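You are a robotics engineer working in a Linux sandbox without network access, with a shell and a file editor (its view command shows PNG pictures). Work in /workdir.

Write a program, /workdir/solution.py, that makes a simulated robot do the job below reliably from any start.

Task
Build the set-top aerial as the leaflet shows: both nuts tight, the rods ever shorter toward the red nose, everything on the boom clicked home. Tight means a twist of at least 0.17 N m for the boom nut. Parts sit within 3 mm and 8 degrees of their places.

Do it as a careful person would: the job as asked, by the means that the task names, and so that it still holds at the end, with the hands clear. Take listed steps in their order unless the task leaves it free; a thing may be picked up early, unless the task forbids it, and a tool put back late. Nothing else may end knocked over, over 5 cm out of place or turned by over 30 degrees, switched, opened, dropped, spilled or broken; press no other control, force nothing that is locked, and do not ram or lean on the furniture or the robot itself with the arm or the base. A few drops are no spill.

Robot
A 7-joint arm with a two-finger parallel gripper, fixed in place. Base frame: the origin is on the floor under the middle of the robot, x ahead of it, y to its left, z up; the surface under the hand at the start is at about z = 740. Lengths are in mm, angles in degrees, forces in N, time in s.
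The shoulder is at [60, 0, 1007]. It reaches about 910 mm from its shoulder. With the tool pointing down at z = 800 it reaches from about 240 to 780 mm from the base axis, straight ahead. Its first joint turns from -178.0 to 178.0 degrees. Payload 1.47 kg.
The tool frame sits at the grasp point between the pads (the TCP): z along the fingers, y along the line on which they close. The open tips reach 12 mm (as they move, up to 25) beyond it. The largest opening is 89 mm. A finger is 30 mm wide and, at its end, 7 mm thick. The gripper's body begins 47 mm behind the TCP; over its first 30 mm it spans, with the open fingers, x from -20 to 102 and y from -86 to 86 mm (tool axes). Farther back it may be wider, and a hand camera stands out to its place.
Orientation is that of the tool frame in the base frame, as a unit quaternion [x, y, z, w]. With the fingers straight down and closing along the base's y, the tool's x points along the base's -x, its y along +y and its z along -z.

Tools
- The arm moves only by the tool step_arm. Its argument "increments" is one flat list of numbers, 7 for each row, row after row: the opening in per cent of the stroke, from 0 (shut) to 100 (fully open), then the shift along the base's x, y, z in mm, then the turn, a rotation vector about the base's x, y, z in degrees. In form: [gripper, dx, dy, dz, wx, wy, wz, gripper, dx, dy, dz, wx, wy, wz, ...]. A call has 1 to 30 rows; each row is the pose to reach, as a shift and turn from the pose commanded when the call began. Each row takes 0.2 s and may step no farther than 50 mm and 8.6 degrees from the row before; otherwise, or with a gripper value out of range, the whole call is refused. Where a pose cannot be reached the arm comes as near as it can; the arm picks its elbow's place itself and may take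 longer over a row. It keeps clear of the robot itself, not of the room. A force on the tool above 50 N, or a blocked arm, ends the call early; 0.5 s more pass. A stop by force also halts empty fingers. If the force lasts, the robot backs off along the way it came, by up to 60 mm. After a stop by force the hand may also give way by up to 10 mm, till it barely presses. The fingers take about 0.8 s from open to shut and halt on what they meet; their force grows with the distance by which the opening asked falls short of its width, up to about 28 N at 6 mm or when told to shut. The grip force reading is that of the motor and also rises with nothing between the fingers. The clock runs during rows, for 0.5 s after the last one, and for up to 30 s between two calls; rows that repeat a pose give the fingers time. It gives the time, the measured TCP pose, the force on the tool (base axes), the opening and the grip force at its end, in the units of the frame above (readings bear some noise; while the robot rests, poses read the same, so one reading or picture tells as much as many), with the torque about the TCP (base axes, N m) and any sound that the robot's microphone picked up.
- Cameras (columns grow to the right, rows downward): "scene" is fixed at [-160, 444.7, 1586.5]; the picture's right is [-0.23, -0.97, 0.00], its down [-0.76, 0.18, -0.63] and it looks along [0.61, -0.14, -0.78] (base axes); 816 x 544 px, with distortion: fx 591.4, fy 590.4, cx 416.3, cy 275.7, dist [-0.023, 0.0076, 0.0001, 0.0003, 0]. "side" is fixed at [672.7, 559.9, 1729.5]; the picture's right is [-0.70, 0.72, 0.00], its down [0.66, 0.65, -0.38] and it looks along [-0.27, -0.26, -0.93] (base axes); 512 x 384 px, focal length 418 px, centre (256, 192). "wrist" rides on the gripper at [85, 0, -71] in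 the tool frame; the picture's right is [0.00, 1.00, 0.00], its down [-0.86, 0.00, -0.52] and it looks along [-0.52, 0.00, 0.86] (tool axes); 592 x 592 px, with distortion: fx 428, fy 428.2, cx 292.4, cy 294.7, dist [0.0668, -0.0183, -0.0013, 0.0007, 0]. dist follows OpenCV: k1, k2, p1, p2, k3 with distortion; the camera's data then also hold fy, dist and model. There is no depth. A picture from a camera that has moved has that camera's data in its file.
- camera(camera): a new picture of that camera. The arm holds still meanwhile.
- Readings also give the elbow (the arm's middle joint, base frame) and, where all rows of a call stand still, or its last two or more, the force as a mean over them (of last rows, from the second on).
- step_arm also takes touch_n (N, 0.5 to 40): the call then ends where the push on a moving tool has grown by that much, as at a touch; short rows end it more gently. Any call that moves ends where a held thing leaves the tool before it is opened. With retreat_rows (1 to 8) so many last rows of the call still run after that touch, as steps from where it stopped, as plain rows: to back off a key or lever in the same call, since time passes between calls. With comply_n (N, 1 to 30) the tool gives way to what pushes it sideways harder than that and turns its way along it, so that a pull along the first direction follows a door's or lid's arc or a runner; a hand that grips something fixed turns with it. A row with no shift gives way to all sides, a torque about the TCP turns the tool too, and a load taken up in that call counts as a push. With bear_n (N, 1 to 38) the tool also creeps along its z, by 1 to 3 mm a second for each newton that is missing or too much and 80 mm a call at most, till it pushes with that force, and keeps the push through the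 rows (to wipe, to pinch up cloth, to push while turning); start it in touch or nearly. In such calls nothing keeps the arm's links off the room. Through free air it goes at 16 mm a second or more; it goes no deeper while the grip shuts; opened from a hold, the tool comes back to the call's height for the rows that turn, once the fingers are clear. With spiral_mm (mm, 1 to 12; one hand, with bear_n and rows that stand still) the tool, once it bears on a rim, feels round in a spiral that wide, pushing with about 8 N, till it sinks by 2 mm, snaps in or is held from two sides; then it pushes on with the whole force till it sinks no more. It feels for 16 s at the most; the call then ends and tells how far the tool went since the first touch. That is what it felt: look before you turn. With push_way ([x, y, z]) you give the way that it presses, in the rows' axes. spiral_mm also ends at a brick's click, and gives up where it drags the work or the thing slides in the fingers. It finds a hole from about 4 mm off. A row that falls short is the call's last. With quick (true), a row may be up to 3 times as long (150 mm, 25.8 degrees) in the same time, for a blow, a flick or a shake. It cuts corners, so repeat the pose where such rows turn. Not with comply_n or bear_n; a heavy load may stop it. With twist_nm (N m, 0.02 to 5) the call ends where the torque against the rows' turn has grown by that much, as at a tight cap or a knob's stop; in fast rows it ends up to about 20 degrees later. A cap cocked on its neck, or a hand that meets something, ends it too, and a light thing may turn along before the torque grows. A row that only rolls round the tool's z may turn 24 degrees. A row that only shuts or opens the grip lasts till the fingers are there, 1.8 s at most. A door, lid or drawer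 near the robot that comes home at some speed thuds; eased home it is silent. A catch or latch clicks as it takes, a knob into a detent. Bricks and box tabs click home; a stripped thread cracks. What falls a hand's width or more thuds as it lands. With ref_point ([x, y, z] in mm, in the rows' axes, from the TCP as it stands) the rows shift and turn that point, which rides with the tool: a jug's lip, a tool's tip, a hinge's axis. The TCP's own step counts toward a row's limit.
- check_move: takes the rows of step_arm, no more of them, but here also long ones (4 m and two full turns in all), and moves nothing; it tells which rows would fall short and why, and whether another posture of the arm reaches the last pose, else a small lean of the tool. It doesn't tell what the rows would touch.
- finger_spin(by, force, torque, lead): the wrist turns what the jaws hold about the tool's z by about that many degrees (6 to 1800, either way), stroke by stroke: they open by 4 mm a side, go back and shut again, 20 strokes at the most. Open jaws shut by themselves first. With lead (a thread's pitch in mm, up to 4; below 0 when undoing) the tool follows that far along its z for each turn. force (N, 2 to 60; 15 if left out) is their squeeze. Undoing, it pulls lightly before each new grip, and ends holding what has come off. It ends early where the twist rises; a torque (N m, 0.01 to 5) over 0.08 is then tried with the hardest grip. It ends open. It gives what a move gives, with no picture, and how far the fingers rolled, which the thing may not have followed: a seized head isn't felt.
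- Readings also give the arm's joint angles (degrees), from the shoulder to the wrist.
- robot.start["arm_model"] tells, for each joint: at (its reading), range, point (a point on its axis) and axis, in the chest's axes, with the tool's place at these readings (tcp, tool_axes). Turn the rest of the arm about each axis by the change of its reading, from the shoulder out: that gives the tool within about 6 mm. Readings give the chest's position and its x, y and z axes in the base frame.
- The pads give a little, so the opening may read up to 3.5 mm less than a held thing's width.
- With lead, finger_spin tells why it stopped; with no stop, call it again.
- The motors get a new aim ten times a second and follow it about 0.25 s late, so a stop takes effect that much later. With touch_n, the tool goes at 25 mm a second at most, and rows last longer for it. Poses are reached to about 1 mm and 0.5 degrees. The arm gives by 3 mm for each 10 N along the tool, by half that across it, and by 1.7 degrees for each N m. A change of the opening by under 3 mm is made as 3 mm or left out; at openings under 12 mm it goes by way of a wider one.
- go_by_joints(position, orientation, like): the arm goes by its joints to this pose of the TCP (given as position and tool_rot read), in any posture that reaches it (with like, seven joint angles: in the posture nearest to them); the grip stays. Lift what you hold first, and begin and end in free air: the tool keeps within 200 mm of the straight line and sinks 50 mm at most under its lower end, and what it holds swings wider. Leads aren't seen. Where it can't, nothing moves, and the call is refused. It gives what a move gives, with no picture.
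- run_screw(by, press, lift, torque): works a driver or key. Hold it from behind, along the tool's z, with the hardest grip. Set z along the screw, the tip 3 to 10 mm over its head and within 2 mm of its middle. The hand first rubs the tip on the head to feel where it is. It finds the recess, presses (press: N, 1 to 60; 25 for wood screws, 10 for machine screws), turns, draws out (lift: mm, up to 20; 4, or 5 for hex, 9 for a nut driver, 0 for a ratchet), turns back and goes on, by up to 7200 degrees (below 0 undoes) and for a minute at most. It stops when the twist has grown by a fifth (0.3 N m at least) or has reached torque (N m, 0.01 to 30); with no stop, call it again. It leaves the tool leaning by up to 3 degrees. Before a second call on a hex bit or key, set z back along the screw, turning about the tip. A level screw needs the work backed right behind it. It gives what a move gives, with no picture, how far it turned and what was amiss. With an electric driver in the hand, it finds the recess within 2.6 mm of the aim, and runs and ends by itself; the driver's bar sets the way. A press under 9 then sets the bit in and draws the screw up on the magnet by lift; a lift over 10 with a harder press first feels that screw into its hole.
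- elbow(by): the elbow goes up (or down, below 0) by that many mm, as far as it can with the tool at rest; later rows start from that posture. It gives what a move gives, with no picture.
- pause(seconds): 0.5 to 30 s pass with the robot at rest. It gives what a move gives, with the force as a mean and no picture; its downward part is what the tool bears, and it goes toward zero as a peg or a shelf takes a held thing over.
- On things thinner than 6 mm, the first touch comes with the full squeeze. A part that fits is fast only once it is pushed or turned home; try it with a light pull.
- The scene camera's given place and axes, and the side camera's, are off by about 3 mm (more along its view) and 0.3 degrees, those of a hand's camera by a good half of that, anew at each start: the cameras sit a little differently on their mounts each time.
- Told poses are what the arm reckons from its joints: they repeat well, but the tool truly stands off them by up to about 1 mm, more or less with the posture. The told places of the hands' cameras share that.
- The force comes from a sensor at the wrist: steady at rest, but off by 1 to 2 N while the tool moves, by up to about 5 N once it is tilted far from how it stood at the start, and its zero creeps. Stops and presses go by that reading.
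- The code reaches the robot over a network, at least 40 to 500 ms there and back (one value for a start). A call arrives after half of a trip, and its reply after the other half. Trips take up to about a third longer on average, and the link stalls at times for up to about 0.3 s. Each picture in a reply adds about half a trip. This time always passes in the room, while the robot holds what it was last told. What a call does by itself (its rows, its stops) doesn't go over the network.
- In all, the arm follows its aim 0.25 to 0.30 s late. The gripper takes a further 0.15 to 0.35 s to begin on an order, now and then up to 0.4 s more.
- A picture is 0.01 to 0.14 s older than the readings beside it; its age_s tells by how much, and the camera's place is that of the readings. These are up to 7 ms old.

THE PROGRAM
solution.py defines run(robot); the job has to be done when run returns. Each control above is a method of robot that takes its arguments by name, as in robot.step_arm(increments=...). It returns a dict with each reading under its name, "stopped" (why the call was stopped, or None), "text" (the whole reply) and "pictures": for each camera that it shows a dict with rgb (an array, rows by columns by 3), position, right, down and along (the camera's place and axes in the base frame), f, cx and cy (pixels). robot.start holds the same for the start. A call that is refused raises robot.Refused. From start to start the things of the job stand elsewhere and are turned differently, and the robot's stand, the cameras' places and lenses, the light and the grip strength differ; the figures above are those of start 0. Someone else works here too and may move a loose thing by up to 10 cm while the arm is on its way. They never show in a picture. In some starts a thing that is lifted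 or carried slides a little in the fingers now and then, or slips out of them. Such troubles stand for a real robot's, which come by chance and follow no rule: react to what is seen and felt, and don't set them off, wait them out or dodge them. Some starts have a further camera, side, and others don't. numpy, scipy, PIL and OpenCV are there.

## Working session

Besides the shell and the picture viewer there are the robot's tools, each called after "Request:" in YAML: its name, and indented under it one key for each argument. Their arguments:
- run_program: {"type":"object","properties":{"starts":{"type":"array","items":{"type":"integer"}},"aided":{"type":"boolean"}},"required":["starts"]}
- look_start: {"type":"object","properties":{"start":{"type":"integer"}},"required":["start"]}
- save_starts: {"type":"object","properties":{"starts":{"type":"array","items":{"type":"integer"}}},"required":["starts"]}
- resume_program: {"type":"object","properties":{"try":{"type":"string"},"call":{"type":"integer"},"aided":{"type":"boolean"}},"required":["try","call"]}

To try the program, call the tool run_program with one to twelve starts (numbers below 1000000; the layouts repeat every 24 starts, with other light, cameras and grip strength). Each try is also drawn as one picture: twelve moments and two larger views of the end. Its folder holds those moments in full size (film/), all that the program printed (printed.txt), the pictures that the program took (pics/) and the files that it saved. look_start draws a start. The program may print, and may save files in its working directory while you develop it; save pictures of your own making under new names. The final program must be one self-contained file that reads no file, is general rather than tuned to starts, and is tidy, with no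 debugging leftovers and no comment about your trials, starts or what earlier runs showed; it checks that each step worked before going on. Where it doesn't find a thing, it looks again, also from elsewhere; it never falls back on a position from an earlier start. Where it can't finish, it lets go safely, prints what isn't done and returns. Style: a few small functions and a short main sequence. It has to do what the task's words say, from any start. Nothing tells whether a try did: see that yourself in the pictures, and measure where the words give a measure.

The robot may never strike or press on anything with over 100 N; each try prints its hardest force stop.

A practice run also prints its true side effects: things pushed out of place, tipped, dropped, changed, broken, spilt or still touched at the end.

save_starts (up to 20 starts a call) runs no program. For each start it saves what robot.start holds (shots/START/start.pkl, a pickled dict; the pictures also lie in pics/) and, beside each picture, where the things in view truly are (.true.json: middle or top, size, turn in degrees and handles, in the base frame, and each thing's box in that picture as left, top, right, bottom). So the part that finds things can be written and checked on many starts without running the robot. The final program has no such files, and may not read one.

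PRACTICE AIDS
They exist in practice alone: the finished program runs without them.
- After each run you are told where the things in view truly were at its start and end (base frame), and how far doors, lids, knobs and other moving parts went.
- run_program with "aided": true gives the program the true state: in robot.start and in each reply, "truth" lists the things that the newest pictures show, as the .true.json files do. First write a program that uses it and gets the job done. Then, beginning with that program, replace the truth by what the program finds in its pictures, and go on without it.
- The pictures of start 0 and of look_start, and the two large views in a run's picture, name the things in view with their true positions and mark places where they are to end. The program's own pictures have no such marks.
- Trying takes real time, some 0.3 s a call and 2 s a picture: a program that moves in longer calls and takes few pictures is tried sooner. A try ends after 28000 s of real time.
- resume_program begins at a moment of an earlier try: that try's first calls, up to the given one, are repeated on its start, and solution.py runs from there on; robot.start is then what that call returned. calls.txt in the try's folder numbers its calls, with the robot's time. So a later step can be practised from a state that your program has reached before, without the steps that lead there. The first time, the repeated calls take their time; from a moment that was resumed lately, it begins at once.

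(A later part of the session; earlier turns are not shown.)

Request:
run_program:
  starts: [205,206,207,208,209,210,211,212,213,214,215,216]

```text
start 205: the program ran to its end; ended at 1307 s after 501 calls; force stops 0; side effects: none; picture: runs/055_start205/film.png
truly, at the start (base frame, mm): aerial boom middle [296.0, 364.0, 763.0], turned -45.0 degrees; boom pillar middle [307.0, 419.0, 768.0], turned 168.0 degrees; boom pillar middle [211.0, 369.0, 760.0], turned -14.0 degrees; boom nut middle [375.0, 347.0, 754.0], turned 38.0 degrees; boom nut middle [552.0, 459.0, 754.0], turned 76.0 degrees; aerial rod middle [576.0, 280.0, 760.0], turned -45.0 degrees; aerial rod middle [235.0, 620.0, 760.0], turned -45.0 degrees; aerial rod middle [630.0, 226.0, 760.0], turned -45.0 degrees; aerial rod middle [181.0, 674.0, 760.0], turned -45.0 degrees; aerial rod middle [549.0, 306.0, 760.0], turned -45.0 degrees; aerial rod middle [155.0, 701.0, 760.0], turned -45.0 degrees; aerial rod middle [208.0, 647.0, 760.0], turned -45.0 degrees; aerial rod middle [603.0, 253.0, 760.0], turned -45.0 degrees; twin-rod reflector middle [434.0, 597.0, 779.0], turned 39.0 degrees; terminal box middle [296.0, 305.0, 760.0], turned -147.0 degrees; terminal box lid middle [362.0, 388.0, 755.0], turned -45.0 degrees
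truly, at the end (base frame, mm): aerial boom middle [400.0, 469.0, 809.0], turned -45.0 degrees; boom pillar middle [321.0, 549.0, 782.0], turned 161.0 degrees; boom pillar middle [477.0, 393.0, 782.0], turned -33.0 degrees; boom nut middle [477.0, 392.0, 822.0], turned 17.0 degrees; boom nut middle [321.0, 549.0, 822.0], turned 44.0 degrees; aerial rod middle [342.0, 528.0, 818.0], turned -45.0 degrees; aerial rod middle [364.0, 505.0, 818.0], turned 135.0 degrees; aerial rod middle [387.0, 483.0, 818.0], turned -45.0 degrees; aerial rod middle [409.0, 460.0, 818.0], turned -45.0 degrees; aerial rod middle [432.0, 437.0, 818.0], turned 135.0 degrees; aerial rod middle [454.0, 414.0, 818.0], turned -45.0 degrees; aerial rod middle [499.0, 369.0, 818.0], turned -45.0 degrees; aerial rod middle [522.0, 346.0, 818.0], turned -45.0 degrees; twin-rod reflector middle [275.0, 595.0, 837.0], turned -45.0 degrees; terminal box middle [298.0, 572.0, 822.0], turned 135.0 degrees; terminal box lid middle [298.0, 572.0, 839.0], turned -45.0 degrees
The nut needs another try: the nut is not where it should be.
The aerial is built.

start 206: the program ran to its end; ended at 1220 s after 562 calls; force stops 0; side effects: none; picture: runs/055_start206/film.png
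truly, at the start (base frame, mm): aerial boom middle [296.0, 364.0, 763.0], turned -45.0 degrees; boom pillar middle [304.0, 605.0, 768.0], turned -63.0 degrees; boom pillar middle [276.0, 474.0, 768.0], turned -45.0 degrees; boom nut middle [396.0, 332.0, 754.0], turned 48.0 degrees; boom nut middle [537.0, 438.0, 754.0], turned 30.0 degrees; aerial rod middle [576.0, 280.0, 760.0], turned -45.0 degrees; aerial rod middle [235.0, 620.0, 760.0], turned -45.0 degrees; aerial rod middle [659.0, 216.0, 757.0], turned -46.0 degrees; aerial rod middle [181.0, 674.0, 760.0], turned -45.0 degrees; aerial rod middle [560.0, 344.0, 757.0], turned -61.0 degrees; aerial rod middle [155.0, 701.0, 760.0], turned -45.0 degrees; aerial rod middle [208.0, 647.0, 760.0], turned -45.0 degrees; aerial rod middle [603.0, 253.0, 760.0], turned -45.0 degrees; twin-rod reflector middle [435.0, 569.0, 779.0], turned 45.0 degrees; terminal box middle [313.0, 405.0, 760.0], turned -64.0 degrees; terminal box lid middle [362.0, 388.0, 755.0], turned -45.0 degrees
truly, at the end (base frame, mm): aerial boom middle [400.0, 469.0, 809.0], turned -45.0 degrees; boom pillar middle [320.0, 550.0, 782.0], turned -77.0 degrees; boom pillar middle [477.0, 391.0, 782.0], turned -73.0 degrees; boom nut middle [477.0, 392.0, 822.0], turned 15.0 degrees; boom nut middle [321.0, 549.0, 822.0], turned 91.0 degrees; aerial rod middle [341.0, 528.0, 818.0], turned -45.0 degrees; aerial rod middle [364.0, 505.0, 818.0], turned 135.0 degrees; aerial rod middle [387.0, 482.0, 818.0], turned -45.0 degrees; aerial rod middle [409.0, 460.0, 818.0], turned -45.0 degrees; aerial rod middle [432.0, 437.0, 818.0], turned -45.0 degrees; aerial rod middle [454.0, 414.0, 818.0], turned -45.0 degrees; aerial rod middle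 [499.0, 369.0, 818.0], turned -45.0 degrees; aerial rod middle [522.0, 346.0, 818.0], turned -45.0 degrees; twin-rod reflector middle [275.0, 595.0, 837.0], turned -45.0 degrees; terminal box middle [298.0, 572.0, 822.0], turned 135.0 degrees; terminal box lid middle [298.0, 572.0, 839.0], turned -45.0 degrees
The aerial is built.

start 207: the program ran to its end; ended at 1303 s after 571 calls; force stops 0; side effects: none; picture: runs/055_start207/film.png
truly, at the start (base frame, mm): aerial boom middle [261.0, 329.0, 763.0], turned -45.0 degrees; boom pillar middle [251.0, 552.0, 768.0], turned 84.0 degrees; boom pillar middle [96.0, 580.0, 768.0], turned -129.0 degrees; boom nut middle [545.0, 377.0, 754.0], turned -100.0 degrees; boom nut middle [468.0, 286.0, 754.0], turned -129.0 degrees; aerial rod middle [541.0, 244.0, 760.0], turned -45.0 degrees; aerial rod middle [200.0, 585.0, 760.0], turned -45.0 degrees; aerial rod middle [595.0, 190.0, 760.0], turned -45.0 degrees; aerial rod middle [139.0, 738.0, 749.0], turned -51.0 degrees; aerial rod middle [514.0, 271.0, 760.0], turned -45.0 degrees; aerial rod middle [155.0, 701.0, 757.0], turned -47.0 degrees; aerial rod middle [128.0, 559.0, 757.0], turned 128.0 degrees; aerial rod middle [568.0, 217.0, 760.0], turned -45.0 degrees; twin-rod reflector middle [399.0, 534.0, 779.0], turned 45.0 degrees; terminal box middle [286.0, 393.0, 764.0], turned -45.0 degrees; terminal box lid middle [318.0, 327.0, 755.0], turned 52.0 degrees
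truly, at the end (base frame, mm): aerial boom middle [365.0, 433.0, 809.0], turned -45.0 degrees; boom pillar middle [285.0, 514.0, 782.0], turned 78.0 degrees; boom pillar middle [442.0, 356.0, 782.0], turned -176.0 degrees; boom nut middle [285.0, 513.0, 822.0], turned -134.0 degrees; boom nut middle [442.0, 356.0, 822.0], turned -28.0 degrees; aerial rod middle [307.0, 492.0, 818.0], turned -45.0 degrees; aerial rod middle [329.0, 470.0, 818.0], turned -45.0 degrees; aerial rod middle [352.0, 447.0, 818.0], turned -45.0 degrees; aerial rod middle [374.0, 424.0, 818.0], turned 135.0 degrees; aerial rod middle [397.0, 401.0, 818.0], turned 135.0 degrees; aerial rod middle [419.0, 378.0, 818.0], turned 135.0 degrees; aerial rod middle [464.0, 333.0, 818.0], turned 134.0 degrees; aerial rod middle [487.0, 310.0, 818.0], turned -45.0 degrees; twin-rod reflector middle [241.0, 559.0, 837.0], turned 135.0 degrees; terminal box middle [263.0, 536.0, 822.0], turned -45.0 degrees; terminal box lid middle [263.0, 536.0, 839.0], turned 135.0 degrees
The aerial is built.

start 208: the program ran to its end; ended at 1330 s after 566 calls; force stops 0; side effects: none; picture: runs/055_start208/film.png
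truly, at the start (base frame, mm): aerial boom middle [402.0, 258.0, 763.0], turned -45.0 degrees; boom pillar middle [243.0, 472.0, 768.0], turned -161.0 degrees; boom pillar middle [387.0, 506.0, 768.0], turned -50.0 degrees; boom nut middle [509.0, 241.0, 754.0], turned -45.0 degrees; boom nut middle [586.0, 210.0, 754.0], turned 150.0 degrees; aerial rod middle [682.0, 174.0, 760.0], turned -45.0 degrees; aerial rod middle [341.0, 514.0, 760.0], turned -45.0 degrees; aerial rod middle [732.0, 43.0, 749.0], turned 142.0 degrees; aerial rod middle [288.0, 568.0, 760.0], turned -45.0 degrees; aerial rod middle [655.0, 200.0, 760.0], turned -45.0 degrees; aerial rod middle [261.0, 595.0, 760.0], turned -45.0 degrees; aerial rod middle [314.0, 541.0, 760.0], turned -45.0 degrees; aerial rod middle [709.0, 147.0, 760.0], turned -45.0 degrees; twin-rod reflector middle [541.0, 463.0, 779.0], turned 45.0 degrees; terminal box middle [428.0, 322.0, 764.0], turned -45.0 degrees; terminal box lid middle [674.0, 328.0, 755.0], turned -67.0 degrees
truly, at the end (base frame, mm): aerial boom middle [508.0, 365.0, 809.0], turned -45.0 degrees; boom pillar middle [585.0, 287.0, 782.0], turned 156.0 degrees; boom pillar middle [428.0, 443.0, 782.0], turned -48.0 degrees; boom nut middle [584.0, 287.0, 822.0], turned -77.0 degrees; boom nut middle [427.0, 444.0, 822.0], turned -156.0 degrees; aerial rod middle [449.0, 423.0, 818.0], turned -45.0 degrees; aerial rod middle [472.0, 401.0, 818.0], turned 135.0 degrees; aerial rod middle [494.0, 378.0, 818.0], turned -45.0 degrees; aerial rod middle [517.0, 356.0, 818.0], turned -45.0 degrees; aerial rod middle [540.0, 333.0, 818.0], turned -45.0 degrees; aerial rod middle [562.0, 310.0, 818.0], turned -45.0 degrees; aerial rod middle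 [607.0, 265.0, 818.0], turned -45.0 degrees; aerial rod middle [630.0, 243.0, 818.0], turned -44.0 degrees; twin-rod reflector middle [382.0, 490.0, 837.0], turned 135.0 degrees; terminal box middle [405.0, 467.0, 822.0], turned -45.0 degrees; terminal box lid middle [405.0, 467.0, 839.0], turned -46.0 degrees
The boom needs another try: something lies in the way.
The lid needs another try: something lies in the way.
The rod 260 needs another try: something lies in the way.
The rod 180 needs another try: something lies in the way.
The aerial is built.

start 209: the program ran to its end; ended at 1310 s after 628 calls; force stops 0; side effects: none; picture: runs/055_start209/film.png
truly, at the start (base frame, mm): aerial boom middle [402.0, 329.0, 763.0], turned -45.0 degrees; boom pillar middle [395.0, 579.0, 768.0], turned 116.0 degrees; boom pillar middle [399.0, 397.0, 768.0], turned 162.0 degrees; boom nut middle [509.0, 311.0, 754.0], turned -45.0 degrees; boom nut middle [665.0, 415.0, 754.0], turned -159.0 degrees; aerial rod middle [682.0, 244.0, 760.0], turned -45.0 degrees; aerial rod middle [341.0, 585.0, 760.0], turned -45.0 degrees; aerial rod middle [736.0, 191.0, 760.0], turned -45.0 degrees; aerial rod middle [288.0, 639.0, 760.0], turned -45.0 degrees; aerial rod middle [655.0, 271.0, 760.0], turned -45.0 degrees; aerial rod middle [261.0, 665.0, 760.0], turned -45.0 degrees; aerial rod middle [314.0, 612.0, 760.0], turned -45.0 degrees; aerial rod middle [709.0, 217.0, 760.0], turned -45.0 degrees; twin-rod reflector middle [556.0, 544.0, 779.0], turned 35.0 degrees; terminal box middle [341.0, 495.0, 760.0], turned -3.0 degrees; terminal box lid middle [433.0, 359.0, 755.0], turned -55.0 degrees
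truly, at the end (base frame, mm): aerial boom middle [508.0, 434.0, 809.0], turned -46.0 degrees; boom pillar middle [584.0, 357.0, 782.0], turned 77.0 degrees; boom pillar middle [428.0, 514.0, 782.0], turned 164.0 degrees; boom nut middle [428.0, 514.0, 822.0], turned -77.0 degrees; boom nut middle [584.0, 357.0, 822.0], turned 118.0 degrees; aerial rod middle [450.0, 493.0, 818.0], turned -45.0 degrees; aerial rod middle [472.0, 470.0, 818.0], turned -45.0 degrees; aerial rod middle [494.0, 448.0, 818.0], turned -45.0 degrees; aerial rod middle [517.0, 425.0, 818.0], turned -46.0 degrees; aerial rod middle [539.0, 402.0, 818.0], turned -46.0 degrees; aerial rod middle [562.0, 379.0, 818.0], turned -46.0 degrees; aerial rod middle [607.0, 333.0, 818.0], turned -46.0 degrees; aerial rod middle [629.0, 311.0, 818.0], turned -46.0 degrees; twin-rod reflector middle [384.0, 560.0, 837.0], turned 134.0 degrees; terminal box middle [406.0, 537.0, 822.0], turned 135.0 degrees; terminal box lid middle [406.0, 537.0, 839.0], turned -46.0 degrees
The reflector needs another try: the hand was stopped on its way.
The reflector has dropped out of the fingers.
The reflector needs another try: it slipped out of the fingers.
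The reflector has dropped out of the fingers.
The rod 120 needs another try: the hand was stopped on its way.
The rod 120 has dropped out of the fingers.
The aerial is built.

start 210: the program ran to its end; ended at 1287 s after 608 calls; force stops 0; side effects: none; picture: runs/055_start210/film.png
truly, at the start (base frame, mm): aerial boom middle [332.0, 329.0, 763.0], turned -45.0 degrees; boom pillar middle [312.0, 542.0, 768.0], turned -47.0 degrees; boom pillar middle [336.0, 420.0, 768.0], turned 49.0 degrees; boom nut middle [322.0, 286.0, 754.0], turned 46.0 degrees; boom nut middle [377.0, 390.0, 754.0], turned -32.0 degrees; aerial rod middle [612.0, 244.0, 760.0], turned -45.0 degrees; aerial rod middle [271.0, 585.0, 760.0], turned -45.0 degrees; aerial rod middle [665.0, 190.0, 760.0], turned -45.0 degrees; aerial rod middle [261.0, 680.0, 757.0], turned 125.0 degrees; aerial rod middle [585.0, 271.0, 760.0], turned -45.0 degrees; aerial rod middle [190.0, 665.0, 760.0], turned -45.0 degrees; aerial rod middle [244.0, 612.0, 760.0], turned -45.0 degrees; aerial rod middle [638.0, 217.0, 760.0], turned -45.0 degrees; twin-rod reflector middle [470.0, 534.0, 779.0], turned 45.0 degrees; terminal box middle [384.0, 210.0, 759.0], turned -135.0 degrees; terminal box lid middle [588.0, 412.0, 755.0], turned -25.0 degrees
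truly, at the end (base frame, mm): aerial boom middle [438.0, 434.0, 809.0], turned -45.0 degrees; boom pillar middle [357.0, 514.0, 782.0], turned -60.0 degrees; boom pillar middle [515.0, 357.0, 782.0], turned 29.0 degrees; boom nut middle [514.0, 357.0, 822.0], turned 20.0 degrees; boom nut middle [357.0, 514.0, 822.0], turned -91.0 degrees; aerial rod middle [379.0, 492.0, 818.0], turned -45.0 degrees; aerial rod middle [402.0, 470.0, 818.0], turned -45.0 degrees; aerial rod middle [424.0, 447.0, 818.0], turned -45.0 degrees; aerial rod middle [447.0, 424.0, 818.0], turned 135.0 degrees; aerial rod middle [470.0, 402.0, 818.0], turned -45.0 degrees; aerial rod middle [492.0, 379.0, 818.0], turned -45.0 degrees; aerial rod middle [538.0, 334.0, 818.0], turned -45.0 degrees; aerial rod middle [560.0, 311.0, 818.0], turned -45.0 degrees; twin-rod reflector middle [313.0, 559.0, 837.0], turned -45.0 degrees; terminal box middle [335.0, 536.0, 822.0], turned 135.0 degrees; terminal box lid middle [335.0, 536.0, 839.0], turned -45.0 degrees
The box needs another try: the fingers missed it.
The aerial is built.

start 211: the program ran to its end; ended at 1512 s after 685 calls; force stops 0; side effects: none; picture: runs/055_start211/film.png
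truly, at the start (base frame, mm): aerial boom middle [402.0, 329.0, 763.0], turned -45.0 degrees; boom pillar middle [378.0, 405.0, 768.0], turned 135.0 degrees; boom pillar middle [226.0, 528.0, 768.0], turned -74.0 degrees; boom nut middle [697.0, 373.0, 754.0], turned 17.0 degrees; boom nut middle [620.0, 312.0, 754.0], turned -170.0 degrees; aerial rod middle [682.0, 244.0, 760.0], turned -45.0 degrees; aerial rod middle [342.0, 585.0, 760.0], turned -45.0 degrees; aerial rod middle [741.0, 171.0, 757.0], turned -49.0 degrees; aerial rod middle [288.0, 639.0, 760.0], turned -45.0 degrees; aerial rod middle [655.0, 271.0, 760.0], turned -45.0 degrees; aerial rod middle [205.0, 615.0, 757.0], turned -50.0 degrees; aerial rod middle [315.0, 612.0, 760.0], turned -45.0 degrees; aerial rod middle [709.0, 217.0, 760.0], turned -45.0 degrees; twin-rod reflector middle [541.0, 534.0, 779.0], turned 45.0 degrees; terminal box middle [428.0, 392.0, 764.0], turned -45.0 degrees; terminal box lid middle [462.0, 326.0, 755.0], turned 61.0 degrees
truly, at the end (base frame, mm): aerial boom middle [506.0, 435.0, 809.0], turned -45.0 degrees; boom pillar middle [584.0, 357.0, 782.0], turned 117.0 degrees; boom pillar middle [426.0, 514.0, 782.0], turned -93.0 degrees; boom nut middle [584.0, 357.0, 822.0], turned -59.0 degrees; boom nut middle [426.0, 514.0, 822.0], turned -41.0 degrees; aerial rod middle [447.0, 493.0, 818.0], turned -45.0 degrees; aerial rod middle [470.0, 471.0, 818.0], turned -45.0 degrees; aerial rod middle [493.0, 448.0, 818.0], turned 135.0 degrees; aerial rod middle [515.0, 426.0, 818.0], turned -45.0 degrees; aerial rod middle [538.0, 403.0, 818.0], turned -45.0 degrees; aerial rod middle [561.0, 380.0, 818.0], turned 135.0 degrees; aerial rod middle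 [606.0, 335.0, 818.0], turned -45.0 degrees; aerial rod middle [629.0, 313.0, 818.0], turned -45.0 degrees; twin-rod reflector middle [381.0, 560.0, 837.0], turned -45.0 degrees; terminal box middle [403.0, 537.0, 822.0], turned -45.0 degrees; terminal box lid middle [403.0, 537.0, 839.0], turned 135.0 degrees
The boom needs another try: the fingers missed it.
The nut needs another try: the hand was stopped on its way.
The nut has dropped out of the fingers.
The rod 160 needs another try: the hand was stopped on its way.
The rod 160 has dropped out of the fingers.
The rod 160 needs another try: the fingers missed it.
The aerial is built.

start 212: the program ran to its end; ended at 1041 s after 487 calls; force stops 0; side effects: none; picture: runs/055_start212/film.png
truly, at the start (base frame, mm): aerial boom middle [332.0, 329.0, 763.0], turned -45.0 degrees; boom pillar middle [319.0, 446.0, 768.0], turned -179.0 degrees; boom pillar middle [352.0, 591.0, 768.0], turned -90.0 degrees; boom nut middle [361.0, 373.0, 754.0], turned 67.0 degrees; boom nut middle [572.0, 316.0, 754.0], turned 111.0 degrees; aerial rod middle [612.0, 244.0, 760.0], turned -45.0 degrees; aerial rod middle [271.0, 585.0, 760.0], turned -45.0 degrees; aerial rod middle [665.0, 190.0, 760.0], turned -45.0 degrees; aerial rod middle [217.0, 639.0, 760.0], turned -45.0 degrees; aerial rod middle [585.0, 271.0, 760.0], turned -45.0 degrees; aerial rod middle [190.0, 665.0, 760.0], turned -45.0 degrees; aerial rod middle [244.0, 612.0, 760.0], turned -45.0 degrees; aerial rod middle [638.0, 217.0, 760.0], turned -45.0 degrees; twin-rod reflector middle [470.0, 534.0, 779.0], turned 45.0 degrees; terminal box middle [192.0, 395.0, 755.0], turned -138.0 degrees; terminal box lid middle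 [397.0, 352.0, 755.0], turned -45.0 degrees
truly, at the end (base frame, mm): aerial boom middle [437.0, 434.0, 809.0], turned -45.0 degrees; boom pillar middle [513.0, 357.0, 782.0], turned 152.0 degrees; boom pillar middle [356.0, 514.0, 782.0], turned -95.0 degrees; boom nut middle [513.0, 357.0, 822.0], turned 66.0 degrees; boom nut middle [356.0, 514.0, 822.0], turned 43.0 degrees; aerial rod middle [378.0, 493.0, 818.0], turned -45.0 degrees; aerial rod middle [400.0, 470.0, 818.0], turned 135.0 degrees; aerial rod middle [423.0, 448.0, 818.0], turned -45.0 degrees; aerial rod middle [446.0, 425.0, 818.0], turned -45.0 degrees; aerial rod middle [468.0, 402.0, 818.0], turned -45.0 degrees; aerial rod middle [491.0, 380.0, 818.0], turned -45.0 degrees; aerial rod middle [536.0, 334.0, 818.0], turned -45.0 degrees; aerial rod middle [559.0, 312.0, 818.0], turned -45.0 degrees; twin-rod reflector middle [311.0, 559.0, 837.0], turned -45.0 degrees; terminal box middle [334.0, 537.0, 822.0], turned 135.0 degrees; terminal box lid middle [334.0, 537.0, 839.0], turned -45.0 degrees
The aerial is built.

start 213: the program ran to its end; ended at 1195 s after 522 calls; force stops 0; side effects: none; picture: runs/055_start213/film.png
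truly, at the start (base frame, mm): aerial boom middle [332.0, 258.0, 763.0], turned -45.0 degrees; boom pillar middle [292.0, 462.0, 768.0], turned 59.0 degrees; boom pillar middle [329.0, 374.0, 768.0], turned -171.0 degrees; boom nut middle [612.0, 355.0, 754.0], turned 107.0 degrees; boom nut middle [529.0, 224.0, 754.0], turned 151.0 degrees; aerial rod middle [612.0, 173.0, 760.0], turned -45.0 degrees; aerial rod middle [271.0, 514.0, 760.0], turned -45.0 degrees; aerial rod middle [665.0, 120.0, 760.0], turned -45.0 degrees; aerial rod middle [217.0, 568.0, 760.0], turned -45.0 degrees; aerial rod middle [585.0, 200.0, 760.0], turned -45.0 degrees; aerial rod middle [156.0, 568.0, 757.0], turned 130.0 degrees; aerial rod middle [244.0, 541.0, 760.0], turned -45.0 degrees; aerial rod middle [638.0, 147.0, 760.0], turned -45.0 degrees; twin-rod reflector middle [470.0, 463.0, 779.0], turned 45.0 degrees; terminal box middle [357.0, 322.0, 764.0], turned -45.0 degrees; terminal box lid middle [397.0, 282.0, 755.0], turned -45.0 degrees
truly, at the end (base frame, mm): aerial boom middle [436.0, 363.0, 809.0], turned -45.0 degrees; boom pillar middle [356.0, 444.0, 782.0], turned 46.0 degrees; boom pillar middle [514.0, 287.0, 782.0], turned 166.0 degrees; boom nut middle [357.0, 443.0, 822.0], turned 82.0 degrees; boom nut middle [514.0, 286.0, 822.0], turned 107.0 degrees; aerial rod middle [378.0, 421.0, 818.0], turned -45.0 degrees; aerial rod middle [400.0, 399.0, 818.0], turned 135.0 degrees; aerial rod middle [423.0, 376.0, 818.0], turned -45.0 degrees; aerial rod middle [446.0, 353.0, 818.0], turned -45.0 degrees; aerial rod middle [468.0, 331.0, 818.0], turned 135.0 degrees; aerial rod middle [491.0, 308.0, 818.0], turned 135.0 degrees; aerial rod middle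 [536.0, 263.0, 818.0], turned -45.0 degrees; aerial rod middle [559.0, 240.0, 818.0], turned -45.0 degrees; twin-rod reflector middle [311.0, 488.0, 837.0], turned -44.0 degrees; terminal box middle [334.0, 465.0, 822.0], turned -45.0 degrees; terminal box lid middle [334.0, 465.0, 839.0], turned -44.0 degrees
The aerial is built.

start 214: the program ran to its end; ended at 1305 s after 534 calls; force stops 0; side effects: none; picture: runs/055_start214/film.png
truly, at the start (base frame, mm): aerial boom middle [373.0, 230.0, 763.0], turned 133.0 degrees; boom pillar middle [341.0, 460.0, 768.0], turned 64.0 degrees; boom pillar middle [370.0, 307.0, 768.0], turned -170.0 degrees; boom nut middle [568.0, 113.0, 754.0], turned -166.0 degrees; boom nut middle [516.0, 163.0, 754.0], turned -45.0 degrees; aerial rod middle [647.0, 138.0, 760.0], turned -45.0 degrees; aerial rod middle [306.0, 479.0, 760.0], turned -45.0 degrees; aerial rod middle [701.0, 84.0, 760.0], turned -45.0 degrees; aerial rod middle [252.0, 533.0, 760.0], turned -45.0 degrees; aerial rod middle [636.0, 223.0, 757.0], turned 131.0 degrees; aerial rod middle [183.0, 587.0, 750.0], turned -159.0 degrees; aerial rod middle [279.0, 506.0, 760.0], turned -45.0 degrees; aerial rod middle [674.0, 111.0, 760.0], turned -45.0 degrees; twin-rod reflector middle [505.0, 428.0, 779.0], turned 45.0 degrees; terminal box middle [289.0, 229.0, 755.0], turned -135.0 degrees; terminal box lid middle [433.0, 246.0, 755.0], turned -45.0 degrees
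truly, at the end (base frame, mm): aerial boom middle [471.0, 327.0, 809.0], turned -45.0 degrees; boom pillar middle [391.0, 408.0, 782.0], turned 42.0 degrees; boom pillar middle [548.0, 251.0, 782.0], turned 169.0 degrees; boom nut middle [548.0, 251.0, 822.0], turned -173.0 degrees; boom nut middle [391.0, 407.0, 822.0], turned -71.0 degrees; aerial rod middle [412.0, 386.0, 818.0], turned -45.0 degrees; aerial rod middle [435.0, 363.0, 818.0], turned 135.0 degrees; aerial rod middle [458.0, 341.0, 818.0], turned -45.0 degrees; aerial rod middle [480.0, 318.0, 818.0], turned -45.0 degrees; aerial rod middle [503.0, 295.0, 818.0], turned 135.0 degrees; aerial rod middle [525.0, 273.0, 818.0], turned 135.0 degrees; aerial rod middle [571.0, 227.0, 818.0], turned -45.0 degrees; aerial rod middle [593.0, 205.0, 818.0], turned -45.0 degrees; twin-rod reflector middle [346.0, 452.0, 837.0], turned 135.0 degrees; terminal box middle [369.0, 430.0, 822.0], turned 135.0 degrees; terminal box lid middle [369.0, 430.0, 839.0], turned -45.0 degrees
The aerial is built.

start 215: the program ran to its end; ended at 1116 s after 481 calls; force stops 0; side effects: none; picture: runs/055_start215/film.png
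truly, at the start (base frame, mm): aerial boom middle [367.0, 223.0, 763.0], turned -45.0 degrees; boom pillar middle [365.0, 599.0, 768.0], turned -35.0 degrees; boom pillar middle [344.0, 304.0, 768.0], turned 81.0 degrees; boom nut middle [693.0, 266.0, 754.0], turned 154.0 degrees; boom nut middle [617.0, 291.0, 754.0], turned -175.0 degrees; aerial rod middle [647.0, 138.0, 760.0], turned -45.0 degrees; aerial rod middle [306.0, 479.0, 760.0], turned -45.0 degrees; aerial rod middle [701.0, 84.0, 760.0], turned -45.0 degrees; aerial rod middle [252.0, 533.0, 760.0], turned -45.0 degrees; aerial rod middle [620.0, 165.0, 760.0], turned -45.0 degrees; aerial rod middle [225.0, 559.0, 760.0], turned -45.0 degrees; aerial rod middle [279.0, 506.0, 760.0], turned -45.0 degrees; aerial rod middle [674.0, 111.0, 760.0], turned -45.0 degrees; twin-rod reflector middle [505.0, 428.0, 779.0], turned 45.0 degrees; terminal box middle [392.0, 287.0, 764.0], turned -45.0 degrees; terminal box lid middle [515.0, 61.0, 755.0], turned -37.0 degrees
truly, at the end (base frame, mm): aerial boom middle [470.0, 328.0, 809.0], turned -45.0 degrees; boom pillar middle [391.0, 408.0, 782.0], turned -60.0 degrees; boom pillar middle [548.0, 251.0, 782.0], turned 58.0 degrees; boom nut middle [548.0, 250.0, 822.0], turned 160.0 degrees; boom nut middle [391.0, 408.0, 822.0], turned -145.0 degrees; aerial rod middle [412.0, 387.0, 818.0], turned -45.0 degrees; aerial rod middle [434.0, 364.0, 818.0], turned -45.0 degrees; aerial rod middle [457.0, 342.0, 818.0], turned -45.0 degrees; aerial rod middle [479.0, 319.0, 818.0], turned -45.0 degrees; aerial rod middle [502.0, 296.0, 818.0], turned -45.0 degrees; aerial rod middle [525.0, 274.0, 818.0], turned -45.0 degrees; aerial rod middle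 [570.0, 228.0, 818.0], turned -45.0 degrees; aerial rod middle [592.0, 206.0, 818.0], turned -45.0 degrees; twin-rod reflector middle [345.0, 454.0, 837.0], turned 135.0 degrees; terminal box middle [368.0, 431.0, 822.0], turned -45.0 degrees; terminal box lid middle [368.0, 431.0, 839.0], turned -45.0 degrees
The box needs another try: the hand was stopped on its way.
The box has dropped out of the fingers.
The aerial is built.

start 216: the program ran to its end; ended at 1280 s after 575 calls; force stops 0; side effects: none; picture: runs/055_start216/film.png
truly, at the start (base frame, mm): aerial boom middle [358.0, 275.0, 763.0], turned -45.0 degrees; boom pillar middle [261.0, 426.0, 768.0], turned 43.0 degrees; boom pillar middle [324.0, 404.0, 768.0], turned 44.0 degrees; boom nut middle [642.0, 367.0, 754.0], turned -160.0 degrees; boom nut middle [438.0, 264.0, 754.0], turned -132.0 degrees; aerial rod middle [647.0, 209.0, 760.0], turned -45.0 degrees; aerial rod middle [306.0, 550.0, 760.0], turned -45.0 degrees; aerial rod middle [701.0, 155.0, 760.0], turned -45.0 degrees; aerial rod middle [252.0, 603.0, 760.0], turned -45.0 degrees; aerial rod middle [594.0, 242.0, 757.0], turned -57.0 degrees; aerial rod middle [225.0, 630.0, 760.0], turned -45.0 degrees; aerial rod middle [279.0, 576.0, 760.0], turned -45.0 degrees; aerial rod middle [674.0, 182.0, 760.0], turned -45.0 degrees; twin-rod reflector middle [505.0, 499.0, 779.0], turned 45.0 degrees; terminal box middle [307.0, 493.0, 760.0], turned -138.0 degrees; terminal box lid middle [433.0, 317.0, 755.0], turned -45.0 degrees
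truly, at the end (base frame, mm): aerial boom middle [471.0, 399.0, 809.0], turned -45.0 degrees; boom pillar middle [549.0, 322.0, 782.0], turned 14.0 degrees; boom pillar middle [392.0, 479.0, 782.0], turned 43.0 degrees; boom nut middle [392.0, 479.0, 822.0], turned 170.0 degrees; boom nut middle [549.0, 322.0, 822.0], turned -143.0 degrees; aerial rod middle [412.0, 458.0, 818.0], turned -44.0 degrees; aerial rod middle [435.0, 435.0, 818.0], turned -45.0 degrees; aerial rod middle [458.0, 413.0, 818.0], turned -45.0 degrees; aerial rod middle [481.0, 390.0, 818.0], turned -45.0 degrees; aerial rod middle [503.0, 367.0, 818.0], turned 135.0 degrees; aerial rod middle [526.0, 345.0, 818.0], turned -46.0 degrees; aerial rod middle [571.0, 300.0, 818.0], turned -45.0 degrees; aerial rod middle [594.0, 277.0, 818.0], turned -45.0 degrees; twin-rod reflector middle [346.0, 524.0, 837.0], turned -45.0 degrees; terminal box middle [369.0, 501.0, 822.0], turned 135.0 degrees; terminal box lid middle [369.0, 501.0, 839.0], turned -44.0 degrees
The box needs another try: the box is not where it should be.
The lid needs another try: something lies in the way.
The aerial is built.
```

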